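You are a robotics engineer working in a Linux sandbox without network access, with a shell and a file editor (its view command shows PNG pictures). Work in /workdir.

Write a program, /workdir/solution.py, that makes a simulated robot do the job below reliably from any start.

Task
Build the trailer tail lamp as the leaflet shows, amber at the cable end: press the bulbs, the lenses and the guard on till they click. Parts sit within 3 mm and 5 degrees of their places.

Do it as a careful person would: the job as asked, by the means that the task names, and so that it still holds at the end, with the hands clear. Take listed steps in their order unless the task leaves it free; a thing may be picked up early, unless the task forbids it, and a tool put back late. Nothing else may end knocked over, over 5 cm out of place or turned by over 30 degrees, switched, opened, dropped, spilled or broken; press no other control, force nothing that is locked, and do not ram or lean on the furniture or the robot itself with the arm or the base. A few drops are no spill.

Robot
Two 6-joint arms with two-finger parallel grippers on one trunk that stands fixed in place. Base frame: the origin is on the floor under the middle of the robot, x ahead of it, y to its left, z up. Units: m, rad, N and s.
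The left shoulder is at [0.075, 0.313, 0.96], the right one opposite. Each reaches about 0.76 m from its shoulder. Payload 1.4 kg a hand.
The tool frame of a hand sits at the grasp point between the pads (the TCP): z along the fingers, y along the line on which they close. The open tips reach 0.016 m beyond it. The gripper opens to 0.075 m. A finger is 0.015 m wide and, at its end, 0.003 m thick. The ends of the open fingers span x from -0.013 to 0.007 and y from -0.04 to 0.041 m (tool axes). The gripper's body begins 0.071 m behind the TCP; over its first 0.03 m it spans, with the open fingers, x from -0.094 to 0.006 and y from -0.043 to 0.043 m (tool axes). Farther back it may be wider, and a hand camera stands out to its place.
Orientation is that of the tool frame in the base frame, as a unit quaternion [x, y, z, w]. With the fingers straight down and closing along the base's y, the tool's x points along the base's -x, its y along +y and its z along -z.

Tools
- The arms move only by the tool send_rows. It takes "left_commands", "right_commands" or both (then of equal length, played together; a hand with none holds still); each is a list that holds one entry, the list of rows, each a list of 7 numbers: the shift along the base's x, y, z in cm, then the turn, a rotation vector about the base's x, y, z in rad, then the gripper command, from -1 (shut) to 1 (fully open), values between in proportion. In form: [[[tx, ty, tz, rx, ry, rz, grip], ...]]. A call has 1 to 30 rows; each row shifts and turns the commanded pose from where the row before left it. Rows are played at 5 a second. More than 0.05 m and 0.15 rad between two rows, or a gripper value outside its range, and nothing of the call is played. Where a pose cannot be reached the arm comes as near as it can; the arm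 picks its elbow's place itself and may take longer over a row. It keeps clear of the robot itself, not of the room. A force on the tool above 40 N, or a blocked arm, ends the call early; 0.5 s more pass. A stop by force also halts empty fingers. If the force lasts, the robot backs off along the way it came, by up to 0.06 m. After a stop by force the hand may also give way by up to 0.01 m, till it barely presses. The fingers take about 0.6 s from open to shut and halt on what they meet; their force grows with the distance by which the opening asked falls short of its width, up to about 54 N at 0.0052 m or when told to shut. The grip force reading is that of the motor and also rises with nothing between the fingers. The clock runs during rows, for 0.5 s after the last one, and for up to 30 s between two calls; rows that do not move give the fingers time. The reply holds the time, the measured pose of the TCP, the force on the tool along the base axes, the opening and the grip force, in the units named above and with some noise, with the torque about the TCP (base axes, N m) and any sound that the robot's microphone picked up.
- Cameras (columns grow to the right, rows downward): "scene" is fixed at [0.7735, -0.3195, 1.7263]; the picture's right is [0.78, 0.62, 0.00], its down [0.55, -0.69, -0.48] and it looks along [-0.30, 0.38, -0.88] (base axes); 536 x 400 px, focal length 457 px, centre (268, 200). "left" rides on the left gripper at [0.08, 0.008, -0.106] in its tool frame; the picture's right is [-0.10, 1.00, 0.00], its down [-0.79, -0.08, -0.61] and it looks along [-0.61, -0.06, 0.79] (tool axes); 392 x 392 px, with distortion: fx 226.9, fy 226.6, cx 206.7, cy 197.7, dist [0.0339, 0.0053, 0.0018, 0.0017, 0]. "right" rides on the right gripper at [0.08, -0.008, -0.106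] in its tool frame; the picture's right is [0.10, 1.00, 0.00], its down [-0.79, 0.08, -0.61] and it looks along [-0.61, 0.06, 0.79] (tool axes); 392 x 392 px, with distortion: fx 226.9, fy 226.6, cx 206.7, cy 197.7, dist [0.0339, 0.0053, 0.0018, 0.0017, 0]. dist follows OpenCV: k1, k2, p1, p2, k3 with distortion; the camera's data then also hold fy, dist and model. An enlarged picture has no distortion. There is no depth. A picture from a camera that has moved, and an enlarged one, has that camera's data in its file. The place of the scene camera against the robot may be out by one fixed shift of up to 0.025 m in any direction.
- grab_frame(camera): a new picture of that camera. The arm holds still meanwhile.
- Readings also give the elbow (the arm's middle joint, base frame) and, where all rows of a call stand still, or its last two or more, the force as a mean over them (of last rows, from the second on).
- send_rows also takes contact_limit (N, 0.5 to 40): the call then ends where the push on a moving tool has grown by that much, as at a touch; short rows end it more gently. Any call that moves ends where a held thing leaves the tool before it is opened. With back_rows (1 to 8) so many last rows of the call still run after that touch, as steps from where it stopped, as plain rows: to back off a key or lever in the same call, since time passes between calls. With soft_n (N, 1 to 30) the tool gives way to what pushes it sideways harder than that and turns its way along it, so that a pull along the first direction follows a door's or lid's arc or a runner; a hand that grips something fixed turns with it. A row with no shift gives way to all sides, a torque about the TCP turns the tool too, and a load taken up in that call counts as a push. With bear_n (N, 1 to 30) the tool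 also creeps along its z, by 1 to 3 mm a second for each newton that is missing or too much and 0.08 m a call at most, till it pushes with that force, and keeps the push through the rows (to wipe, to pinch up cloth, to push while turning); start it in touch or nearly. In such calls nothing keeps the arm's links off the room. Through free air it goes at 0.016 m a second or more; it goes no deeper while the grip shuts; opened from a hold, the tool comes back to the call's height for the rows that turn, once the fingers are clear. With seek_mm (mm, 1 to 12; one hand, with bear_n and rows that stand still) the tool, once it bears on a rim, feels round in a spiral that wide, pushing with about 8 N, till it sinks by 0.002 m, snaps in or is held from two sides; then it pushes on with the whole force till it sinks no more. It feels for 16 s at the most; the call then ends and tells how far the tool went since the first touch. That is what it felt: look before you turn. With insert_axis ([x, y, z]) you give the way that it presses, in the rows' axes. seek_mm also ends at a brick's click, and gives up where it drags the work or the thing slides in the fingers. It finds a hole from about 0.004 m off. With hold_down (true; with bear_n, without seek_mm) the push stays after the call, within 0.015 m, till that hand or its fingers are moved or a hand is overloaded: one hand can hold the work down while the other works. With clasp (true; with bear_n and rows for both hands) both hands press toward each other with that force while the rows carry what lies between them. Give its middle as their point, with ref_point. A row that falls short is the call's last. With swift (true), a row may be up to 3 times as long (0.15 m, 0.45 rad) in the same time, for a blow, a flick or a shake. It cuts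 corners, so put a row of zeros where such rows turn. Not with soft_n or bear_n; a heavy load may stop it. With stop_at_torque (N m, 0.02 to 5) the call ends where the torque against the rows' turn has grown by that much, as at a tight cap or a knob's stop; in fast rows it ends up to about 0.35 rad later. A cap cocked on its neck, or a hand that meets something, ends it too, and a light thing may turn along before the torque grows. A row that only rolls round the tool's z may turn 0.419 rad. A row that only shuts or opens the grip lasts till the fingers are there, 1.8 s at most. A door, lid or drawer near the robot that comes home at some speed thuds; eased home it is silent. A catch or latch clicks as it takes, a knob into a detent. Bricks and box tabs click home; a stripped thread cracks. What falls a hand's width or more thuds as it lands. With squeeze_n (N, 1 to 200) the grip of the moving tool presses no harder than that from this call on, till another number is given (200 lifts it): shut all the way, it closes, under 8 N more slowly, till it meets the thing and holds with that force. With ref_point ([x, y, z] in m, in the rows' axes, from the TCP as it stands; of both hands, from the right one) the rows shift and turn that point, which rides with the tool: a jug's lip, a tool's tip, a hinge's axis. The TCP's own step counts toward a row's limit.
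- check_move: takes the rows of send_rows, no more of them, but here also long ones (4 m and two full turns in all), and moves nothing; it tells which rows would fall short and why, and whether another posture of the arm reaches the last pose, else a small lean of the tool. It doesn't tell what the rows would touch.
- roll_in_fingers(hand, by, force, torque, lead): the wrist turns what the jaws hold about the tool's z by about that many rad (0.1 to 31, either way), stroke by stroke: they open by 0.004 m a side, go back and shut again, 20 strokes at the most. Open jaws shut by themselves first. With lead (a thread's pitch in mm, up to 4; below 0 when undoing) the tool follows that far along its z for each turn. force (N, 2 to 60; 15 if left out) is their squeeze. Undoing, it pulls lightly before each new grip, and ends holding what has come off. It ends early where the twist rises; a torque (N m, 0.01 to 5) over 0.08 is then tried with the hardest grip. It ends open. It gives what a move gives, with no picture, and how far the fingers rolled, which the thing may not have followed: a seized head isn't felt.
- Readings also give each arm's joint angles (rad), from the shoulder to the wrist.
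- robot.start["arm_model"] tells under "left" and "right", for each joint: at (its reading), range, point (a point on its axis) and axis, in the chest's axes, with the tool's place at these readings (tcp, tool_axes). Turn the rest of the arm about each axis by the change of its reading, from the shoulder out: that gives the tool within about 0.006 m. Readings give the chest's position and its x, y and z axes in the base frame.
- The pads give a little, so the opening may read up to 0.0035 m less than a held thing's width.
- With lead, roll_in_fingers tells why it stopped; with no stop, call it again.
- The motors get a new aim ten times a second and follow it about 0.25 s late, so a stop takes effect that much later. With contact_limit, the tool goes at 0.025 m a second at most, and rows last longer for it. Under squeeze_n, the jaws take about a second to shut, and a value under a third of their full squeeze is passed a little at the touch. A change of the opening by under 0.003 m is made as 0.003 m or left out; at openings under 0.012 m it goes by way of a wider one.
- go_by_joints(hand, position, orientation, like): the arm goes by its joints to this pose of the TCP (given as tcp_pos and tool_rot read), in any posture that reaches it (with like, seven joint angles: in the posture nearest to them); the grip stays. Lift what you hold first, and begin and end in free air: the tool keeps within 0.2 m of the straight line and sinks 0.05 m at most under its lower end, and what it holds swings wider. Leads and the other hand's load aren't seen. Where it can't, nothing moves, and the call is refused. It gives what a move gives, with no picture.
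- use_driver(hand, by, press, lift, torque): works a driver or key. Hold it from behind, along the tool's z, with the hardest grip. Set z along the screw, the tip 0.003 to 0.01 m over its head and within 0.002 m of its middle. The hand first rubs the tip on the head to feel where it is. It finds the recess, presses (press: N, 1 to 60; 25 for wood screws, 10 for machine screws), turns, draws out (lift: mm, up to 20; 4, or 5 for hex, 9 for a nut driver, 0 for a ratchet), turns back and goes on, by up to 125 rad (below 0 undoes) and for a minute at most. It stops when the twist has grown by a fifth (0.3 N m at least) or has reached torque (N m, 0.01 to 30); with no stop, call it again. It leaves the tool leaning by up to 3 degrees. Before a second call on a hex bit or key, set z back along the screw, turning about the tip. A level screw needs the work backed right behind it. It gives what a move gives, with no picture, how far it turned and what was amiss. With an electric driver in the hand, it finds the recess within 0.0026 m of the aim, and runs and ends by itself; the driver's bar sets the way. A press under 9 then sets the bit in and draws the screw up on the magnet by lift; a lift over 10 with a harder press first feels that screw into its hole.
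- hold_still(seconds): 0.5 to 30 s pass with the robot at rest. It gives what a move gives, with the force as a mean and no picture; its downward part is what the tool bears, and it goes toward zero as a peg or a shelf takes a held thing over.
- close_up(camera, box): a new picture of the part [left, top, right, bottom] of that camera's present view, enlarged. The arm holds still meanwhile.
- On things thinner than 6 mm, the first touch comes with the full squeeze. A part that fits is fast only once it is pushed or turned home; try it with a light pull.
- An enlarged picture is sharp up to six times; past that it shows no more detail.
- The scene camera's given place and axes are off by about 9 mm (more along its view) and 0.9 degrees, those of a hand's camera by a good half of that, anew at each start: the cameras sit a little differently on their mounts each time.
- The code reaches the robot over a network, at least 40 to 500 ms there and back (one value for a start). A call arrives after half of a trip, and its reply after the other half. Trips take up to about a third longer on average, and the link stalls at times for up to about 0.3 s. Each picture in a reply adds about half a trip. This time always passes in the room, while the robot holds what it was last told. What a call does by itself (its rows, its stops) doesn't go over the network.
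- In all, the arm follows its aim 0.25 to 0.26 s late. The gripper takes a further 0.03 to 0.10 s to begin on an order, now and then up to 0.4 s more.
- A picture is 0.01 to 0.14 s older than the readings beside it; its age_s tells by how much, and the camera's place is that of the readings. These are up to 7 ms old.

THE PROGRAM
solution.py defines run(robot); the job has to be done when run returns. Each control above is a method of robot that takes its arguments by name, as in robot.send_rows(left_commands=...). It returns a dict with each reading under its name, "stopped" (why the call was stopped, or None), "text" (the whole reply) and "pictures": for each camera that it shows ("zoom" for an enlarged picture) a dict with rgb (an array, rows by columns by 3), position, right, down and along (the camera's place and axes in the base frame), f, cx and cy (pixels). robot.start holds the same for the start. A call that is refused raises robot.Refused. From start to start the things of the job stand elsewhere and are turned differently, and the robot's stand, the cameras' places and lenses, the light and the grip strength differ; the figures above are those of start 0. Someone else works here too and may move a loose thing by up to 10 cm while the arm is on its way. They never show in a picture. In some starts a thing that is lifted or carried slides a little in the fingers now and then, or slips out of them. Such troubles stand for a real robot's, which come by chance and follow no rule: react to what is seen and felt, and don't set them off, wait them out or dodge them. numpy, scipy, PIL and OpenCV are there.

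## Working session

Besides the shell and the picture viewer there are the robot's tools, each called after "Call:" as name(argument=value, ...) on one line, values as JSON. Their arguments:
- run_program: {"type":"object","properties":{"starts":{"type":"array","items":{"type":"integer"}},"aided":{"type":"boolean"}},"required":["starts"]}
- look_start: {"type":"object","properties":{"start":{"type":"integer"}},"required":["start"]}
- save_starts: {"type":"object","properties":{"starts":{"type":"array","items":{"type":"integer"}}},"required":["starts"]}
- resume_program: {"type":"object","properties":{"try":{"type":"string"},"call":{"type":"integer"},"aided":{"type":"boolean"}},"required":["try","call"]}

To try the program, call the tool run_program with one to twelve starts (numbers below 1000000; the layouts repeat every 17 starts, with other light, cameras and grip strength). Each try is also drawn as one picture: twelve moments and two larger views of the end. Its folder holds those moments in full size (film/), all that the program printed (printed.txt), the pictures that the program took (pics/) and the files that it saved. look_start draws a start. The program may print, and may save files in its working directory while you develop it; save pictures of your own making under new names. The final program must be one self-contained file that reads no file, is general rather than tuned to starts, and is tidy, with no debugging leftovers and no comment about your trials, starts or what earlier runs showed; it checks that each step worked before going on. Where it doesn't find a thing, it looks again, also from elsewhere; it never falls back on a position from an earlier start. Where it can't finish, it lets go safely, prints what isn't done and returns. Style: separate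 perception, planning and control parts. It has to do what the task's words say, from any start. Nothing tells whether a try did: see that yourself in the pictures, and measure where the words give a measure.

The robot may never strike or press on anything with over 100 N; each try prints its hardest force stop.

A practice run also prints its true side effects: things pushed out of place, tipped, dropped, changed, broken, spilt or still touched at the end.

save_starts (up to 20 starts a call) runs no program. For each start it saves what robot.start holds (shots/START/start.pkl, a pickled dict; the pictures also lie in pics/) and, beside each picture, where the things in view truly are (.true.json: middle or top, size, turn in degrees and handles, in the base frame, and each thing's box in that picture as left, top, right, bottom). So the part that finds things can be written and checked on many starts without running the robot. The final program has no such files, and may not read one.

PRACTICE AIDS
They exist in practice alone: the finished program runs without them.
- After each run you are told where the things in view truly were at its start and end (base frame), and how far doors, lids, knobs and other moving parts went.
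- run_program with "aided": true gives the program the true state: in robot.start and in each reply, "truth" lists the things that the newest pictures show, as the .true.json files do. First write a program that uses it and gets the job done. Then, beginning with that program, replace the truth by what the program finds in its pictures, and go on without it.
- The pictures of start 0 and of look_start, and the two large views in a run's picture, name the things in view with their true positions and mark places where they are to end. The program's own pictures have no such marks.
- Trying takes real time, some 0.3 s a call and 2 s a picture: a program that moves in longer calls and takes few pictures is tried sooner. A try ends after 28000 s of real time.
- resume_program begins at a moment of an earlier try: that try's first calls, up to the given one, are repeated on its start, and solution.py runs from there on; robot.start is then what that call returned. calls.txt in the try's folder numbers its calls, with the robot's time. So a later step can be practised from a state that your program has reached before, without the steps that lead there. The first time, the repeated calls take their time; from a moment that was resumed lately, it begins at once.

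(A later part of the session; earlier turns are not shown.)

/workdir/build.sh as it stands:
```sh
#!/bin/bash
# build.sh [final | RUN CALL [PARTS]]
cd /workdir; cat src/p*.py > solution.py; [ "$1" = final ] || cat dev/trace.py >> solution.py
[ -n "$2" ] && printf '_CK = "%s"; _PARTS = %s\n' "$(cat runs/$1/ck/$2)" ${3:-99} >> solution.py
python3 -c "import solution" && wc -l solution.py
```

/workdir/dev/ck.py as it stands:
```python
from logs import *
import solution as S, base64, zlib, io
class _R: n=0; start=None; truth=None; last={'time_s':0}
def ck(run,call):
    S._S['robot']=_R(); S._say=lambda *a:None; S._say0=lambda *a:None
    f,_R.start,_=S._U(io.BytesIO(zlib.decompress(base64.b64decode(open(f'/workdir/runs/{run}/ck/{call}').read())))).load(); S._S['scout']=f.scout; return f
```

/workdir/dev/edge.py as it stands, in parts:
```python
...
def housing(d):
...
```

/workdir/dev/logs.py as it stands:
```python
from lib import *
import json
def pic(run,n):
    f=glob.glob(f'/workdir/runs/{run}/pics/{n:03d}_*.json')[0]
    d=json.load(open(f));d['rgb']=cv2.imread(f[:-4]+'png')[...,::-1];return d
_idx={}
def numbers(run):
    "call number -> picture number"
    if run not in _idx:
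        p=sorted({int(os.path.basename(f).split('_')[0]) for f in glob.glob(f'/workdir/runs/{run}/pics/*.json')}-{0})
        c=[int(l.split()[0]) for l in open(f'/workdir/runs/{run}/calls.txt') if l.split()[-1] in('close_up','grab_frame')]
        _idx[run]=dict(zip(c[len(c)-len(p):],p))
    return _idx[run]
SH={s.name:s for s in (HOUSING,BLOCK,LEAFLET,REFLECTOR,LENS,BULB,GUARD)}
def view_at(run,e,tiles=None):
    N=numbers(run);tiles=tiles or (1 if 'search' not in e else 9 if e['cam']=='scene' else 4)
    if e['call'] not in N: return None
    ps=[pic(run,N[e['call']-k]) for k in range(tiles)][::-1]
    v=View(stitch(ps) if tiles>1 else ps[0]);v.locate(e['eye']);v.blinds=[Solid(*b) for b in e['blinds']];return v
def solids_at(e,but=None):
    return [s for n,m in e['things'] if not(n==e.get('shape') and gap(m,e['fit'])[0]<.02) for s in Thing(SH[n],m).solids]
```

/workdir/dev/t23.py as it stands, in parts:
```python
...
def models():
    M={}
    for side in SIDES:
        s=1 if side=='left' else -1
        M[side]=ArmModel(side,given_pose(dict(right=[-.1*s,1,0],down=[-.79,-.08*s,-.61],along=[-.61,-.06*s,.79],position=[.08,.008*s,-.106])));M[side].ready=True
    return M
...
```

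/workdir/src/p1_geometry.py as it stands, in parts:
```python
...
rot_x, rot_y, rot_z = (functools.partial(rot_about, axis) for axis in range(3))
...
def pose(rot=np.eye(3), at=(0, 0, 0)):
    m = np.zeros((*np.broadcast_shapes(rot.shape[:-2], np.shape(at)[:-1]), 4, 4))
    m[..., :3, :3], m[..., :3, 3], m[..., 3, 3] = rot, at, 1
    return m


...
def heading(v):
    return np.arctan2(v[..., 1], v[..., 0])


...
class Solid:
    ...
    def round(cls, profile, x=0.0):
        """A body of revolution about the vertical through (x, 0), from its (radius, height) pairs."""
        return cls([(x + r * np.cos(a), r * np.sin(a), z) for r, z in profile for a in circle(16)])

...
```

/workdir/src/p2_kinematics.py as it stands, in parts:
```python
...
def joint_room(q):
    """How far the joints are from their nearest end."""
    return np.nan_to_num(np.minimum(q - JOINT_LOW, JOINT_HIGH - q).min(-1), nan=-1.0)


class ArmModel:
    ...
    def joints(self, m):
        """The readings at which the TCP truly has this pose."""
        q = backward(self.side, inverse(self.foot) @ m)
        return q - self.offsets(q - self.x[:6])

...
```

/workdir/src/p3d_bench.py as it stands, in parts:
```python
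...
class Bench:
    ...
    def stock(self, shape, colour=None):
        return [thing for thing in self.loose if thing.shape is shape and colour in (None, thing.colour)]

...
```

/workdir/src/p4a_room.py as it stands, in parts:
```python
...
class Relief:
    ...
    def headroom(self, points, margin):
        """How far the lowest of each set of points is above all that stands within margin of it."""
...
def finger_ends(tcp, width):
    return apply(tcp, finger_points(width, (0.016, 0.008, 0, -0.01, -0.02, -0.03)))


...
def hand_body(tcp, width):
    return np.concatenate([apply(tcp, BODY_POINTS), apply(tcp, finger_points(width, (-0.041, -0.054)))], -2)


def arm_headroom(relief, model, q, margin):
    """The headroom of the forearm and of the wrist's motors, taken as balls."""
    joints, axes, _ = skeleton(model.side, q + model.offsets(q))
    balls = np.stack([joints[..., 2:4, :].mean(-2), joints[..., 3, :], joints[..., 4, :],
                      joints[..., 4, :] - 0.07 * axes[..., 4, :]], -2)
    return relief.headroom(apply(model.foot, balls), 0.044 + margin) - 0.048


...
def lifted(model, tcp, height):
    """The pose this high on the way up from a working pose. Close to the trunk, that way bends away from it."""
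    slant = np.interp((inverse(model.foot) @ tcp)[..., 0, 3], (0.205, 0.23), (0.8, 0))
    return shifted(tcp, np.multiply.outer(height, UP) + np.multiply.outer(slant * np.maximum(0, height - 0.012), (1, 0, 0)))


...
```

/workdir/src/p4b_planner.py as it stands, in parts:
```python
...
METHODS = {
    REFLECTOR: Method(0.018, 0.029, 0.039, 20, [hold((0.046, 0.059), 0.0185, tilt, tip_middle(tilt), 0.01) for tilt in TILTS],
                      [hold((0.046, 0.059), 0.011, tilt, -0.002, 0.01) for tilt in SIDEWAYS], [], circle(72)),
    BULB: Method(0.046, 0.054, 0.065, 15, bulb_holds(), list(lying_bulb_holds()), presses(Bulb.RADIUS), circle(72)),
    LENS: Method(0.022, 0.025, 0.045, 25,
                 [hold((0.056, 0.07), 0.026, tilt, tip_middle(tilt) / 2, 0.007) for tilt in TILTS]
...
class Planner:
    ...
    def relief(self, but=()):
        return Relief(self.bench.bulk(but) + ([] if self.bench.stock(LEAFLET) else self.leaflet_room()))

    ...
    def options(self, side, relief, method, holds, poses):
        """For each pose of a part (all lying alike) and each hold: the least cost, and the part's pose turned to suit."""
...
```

```bash
cd /workdir && ./build.sh && cd dev && export OMP_NUM_THREADS=1 && sed -n 76,162p ../src/p3b_shapes.py && cat > t59.py <<'E'
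from ck import *
f=ck('034_start64',611)
b,P=f.bench,f.planner
g=b.stock(S.GUARD)[0];meth=S.METHODS[S.GUARD]
seat=b.housing.pose@S.pose(at=(0,0,meth.release))
rel=P.relief(but=[g])
print(g.pose[:3,3],np.degrees(S.heading(g.pose[:3,0])),b.housing.pose[:3,3],b.stock(S.LEAFLET)[0].pose)
for side in S.SIDES:
    m=P.models[side]
    print(side,'take',P.options(side,rel,meth,meth.holds,g.pose[None])[0],'put',P.options(side,rel,meth,meth.holds,seat[None])[0])
m=P.models['right']
for h,pl in zip(meth.holds,S.GUARD_HOLDS):
  for t in (0,np.pi):
    tcp=g.pose@S.pose(S.rot_z(t))@h.tcp
    q=m.joints(tcp);r=m.joints(S.lifted(m,tcp,S.RISE))
    if np.isfinite(q).all(): print(pl[0],int(np.degrees(S.heading(-tcp[:3,0]))),q.round(2),'room',S.joint_room(q).round(2),S.joint_room(r).round(2),'ends',rel.headroom(S.finger_ends(tcp,h.opening),.002).round(3),'body',rel.headroom(S.hand_body(tcp,h.opening),.004).round(3),'arm',S.arm_headroom(rel,m,q,.012).round(3))
E
python3 t59.py
```

```text
2423 solution.py

class Housing(Shape):
    """Its origin is on the bench under the plate's middle; x runs away from the cable."""
    name, middle, size = "housing", (0, 0, 0.02), 0.2
    WELLS = (-0.102, -0.034, 0.034, 0.102)
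    FLOOR, SOCKET_TOP, RIM = 0.020, 0.032, 0.034
    CABLE = [(x, 0, 0.011) for x in (-0.194, -0.19, -0.186)]
    map, contrast, least_quality = "grey", 0.03, 0.7
    yaws, rests = circle(72), (pose(), pose(rot_z(np.pi)))
    solids = ([Solid.box((-0.16, 0.16), (-0.047, 0.047), (0, 0.0195)),
               Solid.box((-0.2, -0.16), (-0.008, 0.008), (0, 0.018))]
              + [Solid.round([(0.0322, 0), (0.0322, 0.0335)], x) for x in WELLS]
              + [Solid.box((s * 0.1384, s * 0.1536), (-0.027, 0.027), (0, 0.0315)) for s in (-1, 1)])
    plans = [Plan((0.19, 0.065), 0.024, 0.004,
                  [((-0.16, 0.16), (-0.047, 0.047), BLACK)]
                  + [((x - 0.022, x + 0.022), (-0.043, -0.034), PAPER) for x in WELLS]
                  + [((x - 0.009, x + 0.009), (-0.009, 0.009), METAL) for x in WELLS])]

    def outline(self, eye):
        labels = [oblong((x - 0.022, x + 0.022), (-0.043, -0.034), 0.0201, (10, 4), -1) for x in self.WELLS]
        plate = oblong((-0.16, 0.16), (-0.047, 0.047), 0.016, (40, 10), 1)
        towards = unit(eye - plate[:, :3])
        side_on = (towards * plate[:, 6:9]).sum(1)
        plate[side_on > 0, 2] = 0.003
        plate = plate[(side_on > -0.9 * towards[:, 2]) & (side_on < 0)]
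        top = oblong((-0.156, 0.156), (-0.043, 0.043), self.FLOOR, (30, 8), 1)
        towards = unit(eye - top[:, :3])
        top = top[(towards * top[:, 6:9]).sum(1) < -1.1 * towards[:, 2]]
        low = unhidden(np.concatenate(labels + [plate, top]), self.solids[2:], eye)
        sockets = [np.r_[ring(0.011, self.SOCKET_TOP, 24, -1, x), ring(0.0078, 0.0313, 16, 1, x)] for x in self.WELLS]
        rims = [np.r_[facing(ring(0.0322, self.RIM, 28, -1, x), eye, -0.1), facing(ring(0.0287, self.RIM, 28, 1, x), eye, -0.1)]
                for x in self.WELLS]
        return np.concatenate([low] + rims + sockets)


class Block(Shape):
    """The cork block for the bulbs. Its origin is on the bench under its middle; x runs along it."""
    name, middle, size = "block", (0, 0, 0.018), 0.13
    HOLES = (-0.084, -0.028, 0.028, 0.084)
    HOLE_FLOOR, TOP = 0.005, 0.018
    yaws, guesses = circle(90)[:45], 12
    solids = [Solid.box((-0.106, 0.106), (-0.022, 0.022), (0, TOP)),
              Solid.box((-0.126, 0.126), (-0.011, 0.011), (0, 0.003)),
              Solid.box((-0.121, 0.121), (-0.005, 0.005), (0, 0.006))]
    plans = [Plan((0.135, 0.032), TOP, 0.003,
                  [((-0.126, 0.126), (-0.011, 0.011), METAL), ((-0.106, 0.106), (-0.022, 0.022), (0.04, 0, -0.06))]
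                  + [((x - 0.007, x + 0.007), (-0.007, 0.007), (0, 0.08, -0.3)) for x in HOLES])]

    def outline(self, eye):
        tabs = unhidden(oblong((-0.126, 0.126), (-0.011, 0.011), 0.002, (56, 5)), self.solids[:1], eye)
        return np.concatenate([oblong((-0.106, 0.106), (-0.022, 0.022), self.TOP, (24, 6)), tabs[np.abs(tabs[:, 0]) > 0.106]]
                              + [ring(0.0076, self.TOP, 16, 0, x) for x in self.HOLES])


class Leaflet(Shape):
    """Its origin is the middle of its face's lower edge; y runs to its back."""
    name, middle, size = "leaflet", (0, 0, 0), 0.3
    FACE = [(-0.21, 0, 0.002), (0.21, 0, 0.002), (0.21, 0.153, 0.265), (-0.21, 0.153, 0.265)]
    contrast, yaws, guesses, least_quality = 0.03, circle(90), 3, 0.7
    solids = [Solid(FACE + [(-0.21, 0.193, 0), (0.21, 0.193, 0)])]
    plans = [Plan((0.24, 0.035), 0.0, 0.005, [((-0.21, 0.21), (0, 0.035), PAPER)])]

    def outline(self, eye):
        return np.concatenate([line(self.FACE[k - 1], self.FACE[k], n) for k, n in enumerate((20, 40, 20))])


# Sections of a finger in the tool frame: z, the x of its back edge, and its thickness.
FINGER = np.array([(0.016, -0.013, 0.003), (0, -0.0215, 0.006), (-0.02, -0.037, 0.01), (-0.041, -0.054, 0.02),
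                   (-0.054, -0.096, 0.029), (-0.07, -0.096, 0.029)])
FINGER_FRONT = 0.007
PALM = Solid.box((-0.098, 0.007), (-0.047, 0.047), (-0.105, -0.064))
TRUNK = [Solid.box((-0.08, 0.16), (-0.44, 0.44), (0.8, 0.85)), Solid.box((-0.08, 0.01), (-0.035, 0.035), (0.85, 1.6)),
         *(Solid.box((x - 0.04, x + 0.04), (y - 0.04, y + 0.04), (0.85, 1.0)) for x, y, _ in ARM_FOOT.values())]


def hand_solids(width, margin=0.0015):
    """The gripper's body and its fingers, in the tool frame."""
    return [PALM] + [Solid([(x, side * (width / 2 + y), z + margin) for z, back, thick in FINGER[pair]
                            for x in (back, FINGER_FRONT + margin) for y in (-margin, thick + margin)])
                     for side in (-1, 1) for pair in ([0, 2], [2, 3], [3, 4, 5])]


def arm_solids(model, q):
    """An arm's links and its hand, roughly."""
    joints, _, tcp = skeleton(model.side, q)
    ends = apply(model.foot, np.r_[joints[1:5], apply(tcp, [(-0.03, 0, -0.06), (0.06, 0, -0.11), (0, 0, -0.02)])])
    return [Solid(np.r_[a + 0.05 * CORNERS, b + 0.05 * CORNERS]) for a, b in zip(ends, ends[1:])]Traceback (most recent call last):
  File "/workdir/dev/t59.py", line 4, in <module>
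    g=b.stock(S.GUARD)[0];meth=S.METHODS[S.GUARD]
      ~~~~~~~~~~~~~~~~^^^
IndexError: list index out of range
```

```bash
cd /workdir/dev && export OMP_NUM_THREADS=1 && sed -i "s/^g=b.stock(S.GUARD)\[0\];/g=(b.stock(S.GUARD)+b.lost)[0];/" t59.py && python3 t59.py
```

```text
[ 0.618 -0.1    0.74 ] 84.94135703326779 [ 0.496 -0.169  0.74 ] [[-0.098  0.995 -0.     0.766]
 [-0.995 -0.098  0.    -0.149]
 [ 0.     0.     1.     0.74 ]
 [ 0.     0.     0.     1.   ]]
left take [[inf inf inf inf inf inf inf inf]] put [[inf inf inf inf inf inf inf inf]]
right take [[inf inf inf inf inf  0. inf inf]] put [[inf inf  0.  0. inf inf  0.  0.]]
30 -5 [0.34 1.35 0.38 1.   0.21 0.37] room 0.04 -1.0 ends 0.05 body 0.04 arm 0.117
40 -5 [0.36 1.07 1.01 0.49 0.28 0.35] room 0.67 0.57 ends 0.05 body 0.017 arm 0.106
50 -5 [0.38 0.97 1.3  0.13 0.36 0.31] room 0.96 0.91 ends 0.05 body -0.007 arm 0.091
58 -5 [ 0.4   0.95  1.47 -0.15  0.41  0.27] room 1.11 1.1 ends 0.051 body -0.027 arm 0.074
```

```bash
cd /workdir/dev && export OMP_NUM_THREADS=1 && cat >> t59.py <<'E'
print('put')
for h,pl in zip(meth.holds,S.GUARD_HOLDS):
  for t in (0,np.pi):
    tcp=seat@S.pose(S.rot_z(t))@h.tcp
    q=m.joints(tcp);r=m.joints(S.lifted(m,tcp,S.RISE))
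    if np.isfinite(q).all(): print(pl[0],int(np.degrees(S.heading(-tcp[:3,0]))),q.round(2),'room',S.joint_room(q).round(2),S.joint_room(r).round(2),'ends',[rel.headroom(S.finger_ends(tcp,h.opening),k).round(4) for k in (0,.002,.004)],'body',rel.headroom(S.hand_body(tcp,h.opening),.004).round(3),'arm',S.arm_headroom(rel,m,q,.012).round(3))
E
python3 t59.py | sed -n '/^put/,$p'; grep -h -A1 "FIT guard" ../runs/03[234]_*/trace.txt | grep FETCH | awk '{print $3,$5,$7}' | sort -k3n | uniq -c | tr '\n' ';'
```

```text
put
-10 178 [ 0.29  0.63  1.67  0.75  0.05 -2.84] room -0.78 -0.78 ends [np.float64(0.0047), np.float64(0.0025), np.float64(0.0025)] body 0.06 arm 0.129
0 -1 [ 0.22  1.13  0.72  1.37 -0.01  0.24] room 0.17 -0.12 ends [np.float64(0.0039), np.float64(0.0025), np.float64(0.0025)] body 0.059 arm 0.137
0 178 [ 0.26  0.76  1.41  1.05 -0.01 -2.86] room -0.8 -0.8 ends [np.float64(0.004), np.float64(0.0025), np.float64(0.0025)] body 0.059 arm 0.137
10 -1 [0.24 0.89 1.15 1.01 0.04 0.25] room 0.53 0.34 ends [np.float64(0.0049), np.float64(0.0029), np.float64(0.0022)] body 0.058 arm 0.143
10 178 [ 0.25  0.93  1.08  1.38 -0.06 -2.88] room -0.82 -0.82 ends [np.float64(0.0049), np.float64(0.0027), np.float64(0.0022)] body 0.058 arm 0.131
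20 -1 [0.25 0.72 1.46 0.7  0.09 0.26] room 0.84 0.66 ends [np.float64(0.0046), np.float64(0.0022), np.float64(0.002)] body 0.061 arm 0.143
20 178 [ 0.23  1.22  0.54  1.8  -0.1  -2.91] room -0.85 -1.0 ends [np.float64(0.0042), np.float64(0.002), np.float64(0.002)] body 0.061 arm 0.143
30 -1 [0.27 0.6  1.72 0.39 0.15 0.26] room 1.14 0.95 ends [np.float64(0.0034), np.float64(0.0015), np.float64(0.0015)] body 0.066 arm 0.137
40 -1 [0.3  0.52 1.93 0.09 0.21 0.25] room 1.12 1.2 ends [np.float64(0.0031), np.float64(0.0017), np.float64(0.0017)] body 0.065 arm 0.133
50 -1 [ 0.32  0.49  2.12 -0.23  0.27  0.22] room 0.94 1.01 ends [np.float64(0.0035), np.float64(0.0023), np.float64(0.0023)] body 0.062 arm 0.159
58 -1 [ 0.34  0.51  2.24 -0.51  0.31  0.19] room 0.82 0.87 ends [np.float64(0.0044), np.float64(0.0025), np.float64(0.0025)] body 0.04 arm 0.144
      1 None  ;      2 left 0.0 9;      2 right 0.0 9;      5 left 0.0 10;      8 right 0.0 10;      1 right 0.0 19;      1 left 0.3 20;      2 right 0.0 20;      1 right 2.8 49;      2 right 0.3 50;
```

```bash
cd /workdir && ls && wc -l src/*.py && cat dev/t59.py && cat build.sh
```

```text
__pycache__
build.sh
dev
mont.py
pics
runs
shots
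solution.py
src
src_old
start0
v
    17 src/p0_head.py
   148 src/p1_geometry.py
   123 src/p2_kinematics.py
   308 src/p3a_camera.py
   162 src/p3b_shapes.py
   100 src/p3c_parts.py
   193 src/p3d_bench.py
   169 src/p4a_room.py
   335 src/p4b_planner.py
   209 src/p5a_arm.py
   222 src/p5b_scout.py
   280 src/p5c_fitter.py
    39 src/p6_job.py
  2305 total
from ck import *
f=ck('034_start64',611)
b,P=f.bench,f.planner
g=(b.stock(S.GUARD)+b.lost)[0];meth=S.METHODS[S.GUARD]
seat=b.housing.pose@S.pose(at=(0,0,meth.release))
rel=P.relief(but=[g])
print(g.pose[:3,3],np.degrees(S.heading(g.pose[:3,0])),b.housing.pose[:3,3],b.stock(S.LEAFLET)[0].pose)
for side in S.SIDES:
    m=P.models[side]
    print(side,'take',P.options(side,rel,meth,meth.holds,g.pose[None])[0],'put',P.options(side,rel,meth,meth.holds,seat[None])[0])
m=P.models['right']
for h,pl in zip(meth.holds,S.GUARD_HOLDS):
  for t in (0,np.pi):
    tcp=g.pose@S.pose(S.rot_z(t))@h.tcp
    q=m.joints(tcp);r=m.joints(S.lifted(m,tcp,S.RISE))
    if np.isfinite(q).all(): print(pl[0],int(np.degrees(S.heading(-tcp[:3,0]))),q.round(2),'room',S.joint_room(q).round(2),S.joint_room(r).round(2),'ends',rel.headroom(S.finger_ends(tcp,h.opening),.002).round(3),'body',rel.headroom(S.hand_body(tcp,h.opening),.004).round(3),'arm',S.arm_headroom(rel,m,q,.012).round(3))
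print('put')
for h,pl in zip(meth.holds,S.GUARD_HOLDS):
  for t in (0,np.pi):
    tcp=seat@S.pose(S.rot_z(t))@h.tcp
    q=m.joints(tcp);r=m.joints(S.lifted(m,tcp,S.RISE))
    if np.isfinite(q).all(): print(pl[0],int(np.degrees(S.heading(-tcp[:3,0]))),q.round(2),'room',S.joint_room(q).round(2),S.joint_room(r).round(2),'ends',[rel.headroom(S.finger_ends(tcp,h.opening),k).round(4) for k in (0,.002,.004)],'body',rel.headroom(S.hand_body(tcp,h.opening),.004).round(3),'arm',S.arm_headroom(rel,m,q,.012).round(3))
#!/bin/bash
# build.sh [final | RUN CALL [PARTS]]
cd /workdir; cat src/p*.py > solution.py; [ "$1" = final ] || cat dev/trace.py >> solution.py
[ -n "$2" ] && printf '_CK = "%s"; _PARTS = %s\n' "$(cat runs/$1/ck/$2)" ${3:-99} >> solution.py
python3 -c "import solution" && wc -l solution.py
```

```bash
cd /workdir && cat src/p4b_planner.py
```

```text
# ======================================================================================================
# Planning, 2: how each part is held, and how it gets to its seat
# ======================================================================================================

@dataclass(frozen=True, eq=False)
class Hold:
    tcp: np.ndarray     # in the part's frame
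    width: float        # of the part between the pads
    opening: float      # of the jaws, as they come and go
    cost: float = 0.0


def hold(span, height, tilt, along, depth, cost=0.0, lean=np.eye(3)):
    """The hold in which the part's axis, at this height, lies at (along, 0, depth) in the tool frame."""
    tcp = pose(lean @ hand_rot(0, np.radians(tilt)), UP * height) @ pose(at=(-along, 0, -depth))
    return Hold(tcp, *span, cost + min(0.6, 0.2 * ((tilt - 15) / 30) ** 2))


def tip_middle(tilt):
    """Where across the pads to take a thing, so that a leaning hand's lower corner does not reach far below it."""
    return np.interp(tilt, (-30, 0, 30), (-0.007, -0.002, 0.002))


def presses(top, lean=np.eye(3)):
    return [hold((0, 0), top, tilt, 0.005 if tilt < 10 else 0.0065, 0.016, 0.015 * tilt, lean) for tilt in (8, 18, 30, 42)]


def around_cap(globe_hold, slack):
    """A hold on a bulb's globe, widened and centred so that the fingers also pass by its cap."""
    cap = np.concatenate([ring(np.interp(z, *np.transpose(Bulb.CAP)[::-1]), z, 16)[:, :3]
                          for z in np.linspace(Bulb.FOOT, Bulb.NECK, 12)])
    x, y, z = apply(inverse(globe_hold.tcp), cap).T
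    beside = (z < FINGER[0, 0]) & (x < FINGER_FRONT) & (x > np.interp(-z, -FINGER[:, 0], FINGER[:, 1]))
    low, high = y[beside].min(initial=-Bulb.RADIUS), y[beside].max(initial=Bulb.RADIUS)
    return Hold(globe_hold.tcp @ pose(at=(0, (low + high) / 2, 0)), high - low, high - low + slack,
                globe_hold.cost + min(1.5, 150 * (high - low - 2 * Bulb.RADIUS)))


def bulb_holds():
    """Holds on the globe. The steep ones take a lying bulb at one lean of the hand and stand it up at the other."""
    holds = [hold((0.024, 0.034), 0, tilt, -0.004 if tilt > 0 else 0, 0.011, 0.03 * abs(skew) + 0.4 * (tilt < -20),
                  rot_x(np.radians(skew)))
             for tilt in (-35, -31, -27, -12, 0, 15, 30, 45, 50, 55, 62) for skew in (-22, -11, 0, 11, 22)]
    return [each for each in holds if around_cap(each, 0).width < 0.028]


def lying_bulb_holds():
    """Holds for a bulb that lies in a tight place: askew or from end to end, at the pads' edge, with little slack."""
    for tilt, along in itertools.product((-30, -20, -10, 5, 25, 45), (-0.008, -0.003, 0.003)):
        sine, cosine = np.sin(np.radians(tilt)), np.cos(np.radians(tilt))
        depth = FINGER[0, 0] - (0.0085 - max((FINGER_FRONT - along) * sine, (FINGER[0, 1] - along) * sine)) / cosine
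        for azimuth, (slack, price) in itertools.product(circle(32), ((0.01, 0), (0.006, 0.8))) if depth < 0.0135 else ():
            cost = price + 0.5 * (along != -0.003) + 1.7 * abs(np.sin(azimuth))
            yield around_cap(hold((0, 0), 0, tilt, along, depth, cost, rot_y(Bulb.LEAN) @ rot_z(azimuth)), slack)


ACROSS = rot_z(np.pi / 2)
TILTS = (-35, -28, -20, -10, 0, 12, 22, 32, 42, 50, 56)
SIDEWAYS = (-150, -135, -120, -90, -65, 65, 90, 120, 135, 150, 180)
# The guard is taken by its middle crossbar, with the fingers midway between its rails.
GUARD_HOLDS = ((-10, -0.0066, 0.0105), (0, -0.006, 0.0095), (10, -0.004, 0.011), (20, -0.0024, 0.012),
               (30, -0.001, 0.012), (40, 0.001, 0.0115), (50, 0.0033, 0.01), (58, 0.0045, 0.0078))
# A lens that is too far for any hold is drawn nearer by its top; the hand reaches farthest when it lies on its side.
DRAGS = [Hold(pose(hand_rot(0, np.radians(tilt)) @ rot_z(roll * np.pi / 2), (beyond, 0, Lens.HEIGHT))
              @ pose(at=(0.003, 0.003 * roll, -FINGER[0, 0])), 0, 0, 200 * (0.012 - beyond))
         for tilt in (55, 62, 68, 72, 76) for roll in (-1, 1) for beyond in (0.012, 0.006, 0)]


@dataclass(frozen=True, eq=False)
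class Method:
    """How a kind of part is fitted. Heights are those of its origin in the housing's frame."""
    seat: float
    release: float      # where it is let go
    entry: float        # where it is lined up, just clear of its seat's rim
    squeeze: float
    holds: list
    spare_holds: list   # only good for laying it down elsewhere
    presses: list       # the shut fingers on its top
    turns: np.ndarray   # about its own axis, that make no difference


METHODS = {
    REFLECTOR: Method(0.018, 0.029, 0.039, 20, [hold((0.046, 0.059), 0.0185, tilt, tip_middle(tilt), 0.01) for tilt in TILTS],
                      [hold((0.046, 0.059), 0.011, tilt, -0.002, 0.01) for tilt in SIDEWAYS], [], circle(72)),
    BULB: Method(0.046, 0.054, 0.065, 15, bulb_holds(), list(lying_bulb_holds()), presses(Bulb.RADIUS), circle(72)),
    LENS: Method(0.022, 0.025, 0.045, 25,
                 [hold((0.056, 0.07), 0.026, tilt, tip_middle(tilt) / 2, 0.007) for tilt in TILTS]
                 + [hold((0.054, 0.07), 0.036, 59, -0.004, 0.008, 1)],
                 [hold((0.056, 0.07), 0.02, tilt, -0.002, 0.007) for tilt in SIDEWAYS], presses(Lens.HEIGHT), circle(72)),
    GUARD: Method(0.018, 0.02, 0.038, 40, [hold((0.006, 0.024), 0.057, *place, lean=ACROSS) for place in GUARD_HOLDS],
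                  [], presses(Guard.HEIGHT, ACROSS), circle(2))}


@dataclass
class Move:
    """A way for one arm to meet a part: the part's pose, turned about its own axis to suit, and the hold."""
    cost: float
    side: str
    part: np.ndarray
    hold: Hold

    @property
    def tcp(self):
        return self.part @ self.hold.tcp


def cheapest(moves):
    return min((move for move in moves if move.cost < np.inf), key=lambda move: move.cost, default=None)


class Planner:
    RELAY = 2.5     # the cost of setting a part down and taking it anew

    def __init__(self, bench, models):
        self.bench, self.models = bench, models
        self.failures = []      # hand poses that did not work

    def relief(self, but=()):
        return Relief(self.bench.bulk(but) + ([] if self.bench.stock(LEAFLET) else self.leaflet_room()))

    def behind_housing(self):
        """The housing's frame, turned so that y runs away from the robot."""
        housing = self.bench.housing.pose
        return housing @ pose(rot_z(0 if housing[:2, 1] @ housing[:2, 3] > 0 else np.pi))

    def leaflet_room(self):
        """The places behind the housing in which the leaflet may stand, for as long as it has not been seen."""
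        places = self.behind_housing() @ pose(at=[(x, y, 0) for x in (-0.2, 0, 0.2) for y in (0.15, 0.25)])
        seen = np.reshape([thing.middle for thing in self.bench.loose], (-1, 3))
        return [LEAFLET.solids[0].placed(m) for m in places if (LEAFLET.solids[0].distance(apply(inverse(m), seen)) > 0.04).all()]

    def penalty(self, side, tcp):
        """What it costs to use an arm that is not calibrated, or hand poses like those that have failed."""
        cost = 0.0 if self.models[side].ready else 3.0
        for failed_side, failed in self.failures:
            distance, angle = gap(tcp, failed)
            cost = cost + (failed_side == side) * (distance < 0.04) * np.maximum(0, 1.2 - 2 * angle)
        return cost

    def options(self, side, relief, method, holds, poses):
        """For each pose of a part (all lying alike) and each hold: the least cost, and the part's pose turned to suit."""
        turns = pose(rot_z(method.turns))
        grips = turns @ np.array([each.tcp for each in holds])[:, None]
        widths = np.array([each.opening for each in holds])
        first = poses[0] @ grips
        lowest = apply(first, finger_points(widths[:, None], (0.016,)))[..., 2].min(-1)
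        h, t = np.nonzero((lowest > BENCH_Z + 0.002) & (first[..., 2, 2] < -0.3) & (np.abs(first[..., 2, 1]) < 0.45))
        table = np.full((len(poses), *grips.shape[:2]), np.inf)
        for row, m in zip(table, poses):
            tcp = m @ grips[h, t]
            row[h, t] = working_cost(relief, self.models[side], tcp, widths[h]) + 2 * np.abs(tcp[:, 2, 1]) + self.penalty(side, tcp)
        return table.min(2), poses[:, None] @ turns[table.argmin(2)]

    def transfers(self, relief, method, poses, seat):
        """For each arm, pose of the part and hold: the cost of taking it and putting it straight on its seat."""
        costs = {}
        for side in SIDES:
            put = self.options(side, relief, method, method.holds, seat[None])[0][0]
            useful = np.nonzero(put < np.inf)[0]
            costs[side] = np.full((len(poses), len(put)), np.inf)
            if len(useful):
                holds = [method.holds[k] for k in useful]
                costs[side][:, useful] = (self.options(side, relief, method, holds, poses)[0]
                                          + put[useful] + [each.cost for each in holds])
        return costs

    def free_spots(self, relief, count=14):
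        """Free places among the things, spread evenly, from the one nearest to the housing on."""
        centre = self.bench.housing.pose[:3, 3]
        points = centre + np.array([*itertools.product(*[np.arange(-0.45, 0.45, 0.02)] * 2, [0.0])])
        points = points[(self.bench.beyond_ground(points) < -0.01) & (relief.headroom(points[:, None], 0.06) > -0.001)]
        away = np.linalg.norm(points - centre, axis=1)
        spots = []
        while len(points) and len(spots) < count:
            spots.append(points[away.argmin()])
            apart = np.linalg.norm(points - spots[-1], axis=1) > 0.08
            points, away = points[apart], away[apart]
        return spots

    def relays(self, relief, part, seat):
        """Ways to lay a part down, as stacks of poses that lie alike, each with the cost of going on to its seat."""
        method, spots = METHODS[part.shape], self.free_spots(relief)
        if part.shape is BULB:
            ways = [BULB.rests[1::2]]
        else:
            ways = [part.shape.rests] + ([part.shape.falls[1][::3]] if part.pose[2, 2] < -0.5 else [])
        for rests in ways if spots and part.shape is not GUARD else []:
            poses = (pose(at=spots)[:, None] @ np.array(rests)).reshape(-1, 4, 4)
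            onward = np.min([costs.min(1) for costs in self.transfers(relief, method, poses, seat).values()], axis=0)
            onward += self.RELAY + 2 * gap(poses, seat)[0]
            if (onward < np.inf).any():
                yield poses[onward < np.inf], onward[onward < np.inf]

    def fetch(self, parts, seat):
        """The part that is easiest to bring to a seat, and the move that takes it; None if there is none."""
        method, choices = METHODS[parts[0].shape], []
        reliefs = [self.relief(but=[part]) for part in parts]
        for part, relief in zip(parts, reliefs):
            for side, costs in self.transfers(relief, method, part.pose[None], seat).items():
                choices.append((costs.min(), part, relief, side, method.holds[costs.argmin()]))
        if min(choice[0] for choice in choices) > self.RELAY + 2:
            relays = list(self.relays(self.relief(), parts[0], seat))
            for (part, relief), side in itertools.product(zip(parts, reliefs), SIDES):
                holds = method.holds + method.spare_holds
                take = self.options(side, relief, method, holds, part.pose[None])[0][0] + [each.cost for each in holds]
                easiest = [k for k in np.argsort(take)[:8] if take[k] < np.inf]
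                holds = [holds[k] for k in easiest]
                for poses, onward in relays if holds else []:
                    costs = (self.options(side, relief, method, holds, poses)[0] + onward[:, None]).min(0) + take[easiest]
                    choices.append((costs.min(), part, relief, side, holds[costs.argmin()]))
        cost, part, relief, side, chosen = min(choices, key=lambda choice: choice[0])
        if cost == np.inf:
            return None
        turned_part = self.options(side, relief, method, [chosen], part.pose[None])[1][0, 0]
        return part, Move(cost, side, turned_part, chosen)

    def drag(self, lenses):
        """A far lens, the move that sets shut fingers on it, and the shift that draws it nearer; None if there is none."""
        choices = []
        for lens, side, swerve in itertools.product(lenses, SIDES, (0, -0.5, 0.5)):
            way = (ARM_FOOT[side] - lens.middle) * (1, 1, 0)
            if np.linalg.norm(way) < 0.68 or lens.pose[2, 2] < 0.9:
                continue
            relief, shift = self.relief(but=[lens]), rot_z(swerve) @ unit(way) * 0.06
            if relief.headroom(lens.pose[:3, 3] + np.outer((0.5, 1), shift), Lens.RADIUS + 0.006) > -0.001:
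                for m, each in itertools.product(pose(rot_z(heading(-way) + np.linspace(-0.6, 0.6, 7)), lens.pose[:3, 3]), DRAGS):
                    tcp = shifted(m @ each.tcp, np.outer((0, 0.5, 1), shift))
                    cost = working_cost(relief, self.models[side], tcp, np.zeros(3)).max() + self.penalty(side, tcp[0])
                    choices.append((lens, Move(cost + each.cost + abs(swerve), side, m, each), shift))
        return min((choice for choice in choices if choice[1].cost < np.inf), key=lambda choice: choice[1].cost, default=None)

    def meet(self, part, holds, but=()):
        """The easiest move that meets a part in one of these holds; None if there is none."""
        relief, moves = self.relief(but=[part, *but]), []
        for side in SIDES:
            costs, poses = self.options(side, relief, METHODS[part.shape], holds, part.pose[None])
            moves += [Move(cost + each.cost, side, m, each) for cost, m, each in zip(costs[0], poses[0], holds)]
        return cheapest(moves)

    def clear_away(self, parts):
        """A neighbour that keeps the hands from one of the parts, and the move that takes it; None if there is none."""
        def take(part, but=()):
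            return self.meet(part, METHODS[part.shape].holds + METHODS[part.shape].spare_holds, but)

        for part in parts:
            for other in self.bench.parts_near(part.middle, 0.1) if take(part) is None else []:
                move = other not in parts and take(part, but=[other]) and take(other)
                if move:
                    return other, move
        return None

    def put(self, side, part, held, seat):
        """The move that puts a held part on its seat. If need be, the fingers may come to touch what is round it."""
        costs, poses = self.options(side, self.relief(), METHODS[part.shape], [held], shifted(seat, np.outer((0, 0.0035), UP)))
        costs = costs[:, 0] + (0, 1.5)
        return Move(costs.min(), side, pose(poses[costs.argmin(), 0, :3, :3], seat[:3, 3]), held)

    def lay_down(self, side, part, held, seat):
        """The move that lays a held part where it is best taken anew; None if there is none."""
        method, relief, moves = METHODS[part.shape], self.relief(), []
        for poses, onward in self.relays(relief, part, seat):
            costs, turned_poses = self.options(side, relief, method, [held], poses)
            costs = costs[:, 0] + onward
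            moves.append(Move(costs.min(), side, turned_poses[costs.argmin(), 0], held))
        return cheapest(moves)

    def set_aside(self, side, part, held):
        """The move that lets a held part go just over the bench, as nearly at rest as the hold allows; None if there is none."""
        relief, points = self.relief(), part.shape.points
        poses = pose(hand_rot(circle(36)[:, None], np.radians(TILTS)).reshape(-1, 3, 3) @ held.tcp[:3, :3].T)
        lowest = apply(poses, points)[..., 2].min(1)
        drop = np.maximum(0, lowest + 0.003 - finger_ends(poses @ held.tcp, held.opening)[..., 2].min(1))
        lean = np.abs(np.arccos(np.clip(poses[:, 2, 2], -1, 1)) - np.arccos(part.shape.rests[-1][2, 2]))
        moves = []
        for spot in [*self.free_spots(relief), part.pose[:3, 3]]:
            placed = shifted(poses, (*spot[:2], BENCH_Z) + np.outer(drop - lowest, UP))
            costs = working_cost(relief, self.models[side], placed @ held.tcp, np.full(len(poses), held.opening))
            for margin, price in ((0.004, np.inf), (0.012, 4), (0.03, 2), (0.05, 1)):
                costs[relief.headroom(apply(placed, points), margin) < -0.001] += price
            costs += 10 * lean + 300 * drop + self.penalty(side, placed @ held.tcp)
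            costs += 200 * np.maximum(0, self.bench.beyond_ground(apply(placed, points)).max(1) - 0.03)
            moves.append(Move(costs.min(), side, placed[costs.argmin()], held))
        return cheapest(moves)

    def press(self, part):
        """The move that sets shut fingers on a part's top; None if there is none."""
        return self.meet(part, METHODS[part.shape].presses)

    def chances(self, shapes):
        """How likely it is that a missing thing of one of these shapes is at each point of the search grid."""
        bench, chances = self.bench, 0
        for shape in shapes:
            hints, spread = [thing.middle for thing in bench.lost if thing.shape is shape], 0.07
            if not hints and shape in (LEAFLET, GUARD, BLOCK, BULB):
                hints = [apply(self.behind_housing(), (0, {LEAFLET: 0.25, GUARD: 0.11}.get(shape, -0.11), 0))]
                spread = 0.1
            elif not hints:
                hints, spread = [thing.middle for thing in [bench.housing, *bench.stock(shape)]], 0.13
            prior = np.exp(-np.linalg.norm(SEARCH_GRID[:, None] - hints, axis=2).min(1) / spread)
            chances = chances + prior / prior.sum()
        free = Relief(bench.solids(but=bench.stock(GUARD))).headroom(SEARCH_GRID[:, None], 0.01) > -0.03
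        return chances * free * 0.1 ** bench.looks

    def viewpoint(self, points, weights, sides=SIDES, used=()):
        """The arm and the posture that see most of some weighted points, unlike the camera places already used.

        Also the middle of what is looked at. None if there is no such posture.
        """
        near = np.linalg.norm(points[:, None] - points, axis=2) < 0.11
        near = near[(near @ weights).argmax()]
        middle, relief, choices = np.average(points[near], 0, weights[near]), self.relief(), []
        for side in sides:
            model = self.models[side]
            for q in viewpoints(relief, model, middle, np.array([0.26, 0.32, 0.38, 0.45])):
                camera = model.camera(q)
                worth = weights @ clearness(camera, points, [solid.placed(model.foot) for solid in TRUNK[:1]])
                worth *= 0.5 ** sum(np.linalg.norm(camera[:3, 3] - eye) < 0.1 for eye in used)
                choices.append((worth * (1 if model.ready else 0.2), side, q))
        return (*max(choices, key=lambda choice: choice[0])[1:], middle) if choices else None

    def sighting_postures(self, side, start, count):
        """Postures, as unlike as can be, from which the housing is seen; in the order of a short tour from start."""
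        relief, model = self.relief(), self.models[side]
        points = apply(self.bench.housing.pose, [(x, 0, 0.03) for x in (-0.07, 0, 0.07)])
        pool = np.concatenate([viewpoints(relief, model, point, np.array([0.2, 0.24, 0.28])) for point in points])
        chosen = [start]
        for _ in range(min(count, len(pool))):
            apart = np.linalg.norm((pool[:, None] - chosen) * (1.5, 1.2, 1, 1, 1, 0.7), axis=2).min(1)
            chosen.append(pool[apart.argmax()])
        tour = [chosen.pop(0)]
        while chosen:
            tour.append(chosen.pop(np.linalg.norm(np.array(chosen) - tour[-1], axis=1).argmin()))
        return tour[1:]
```

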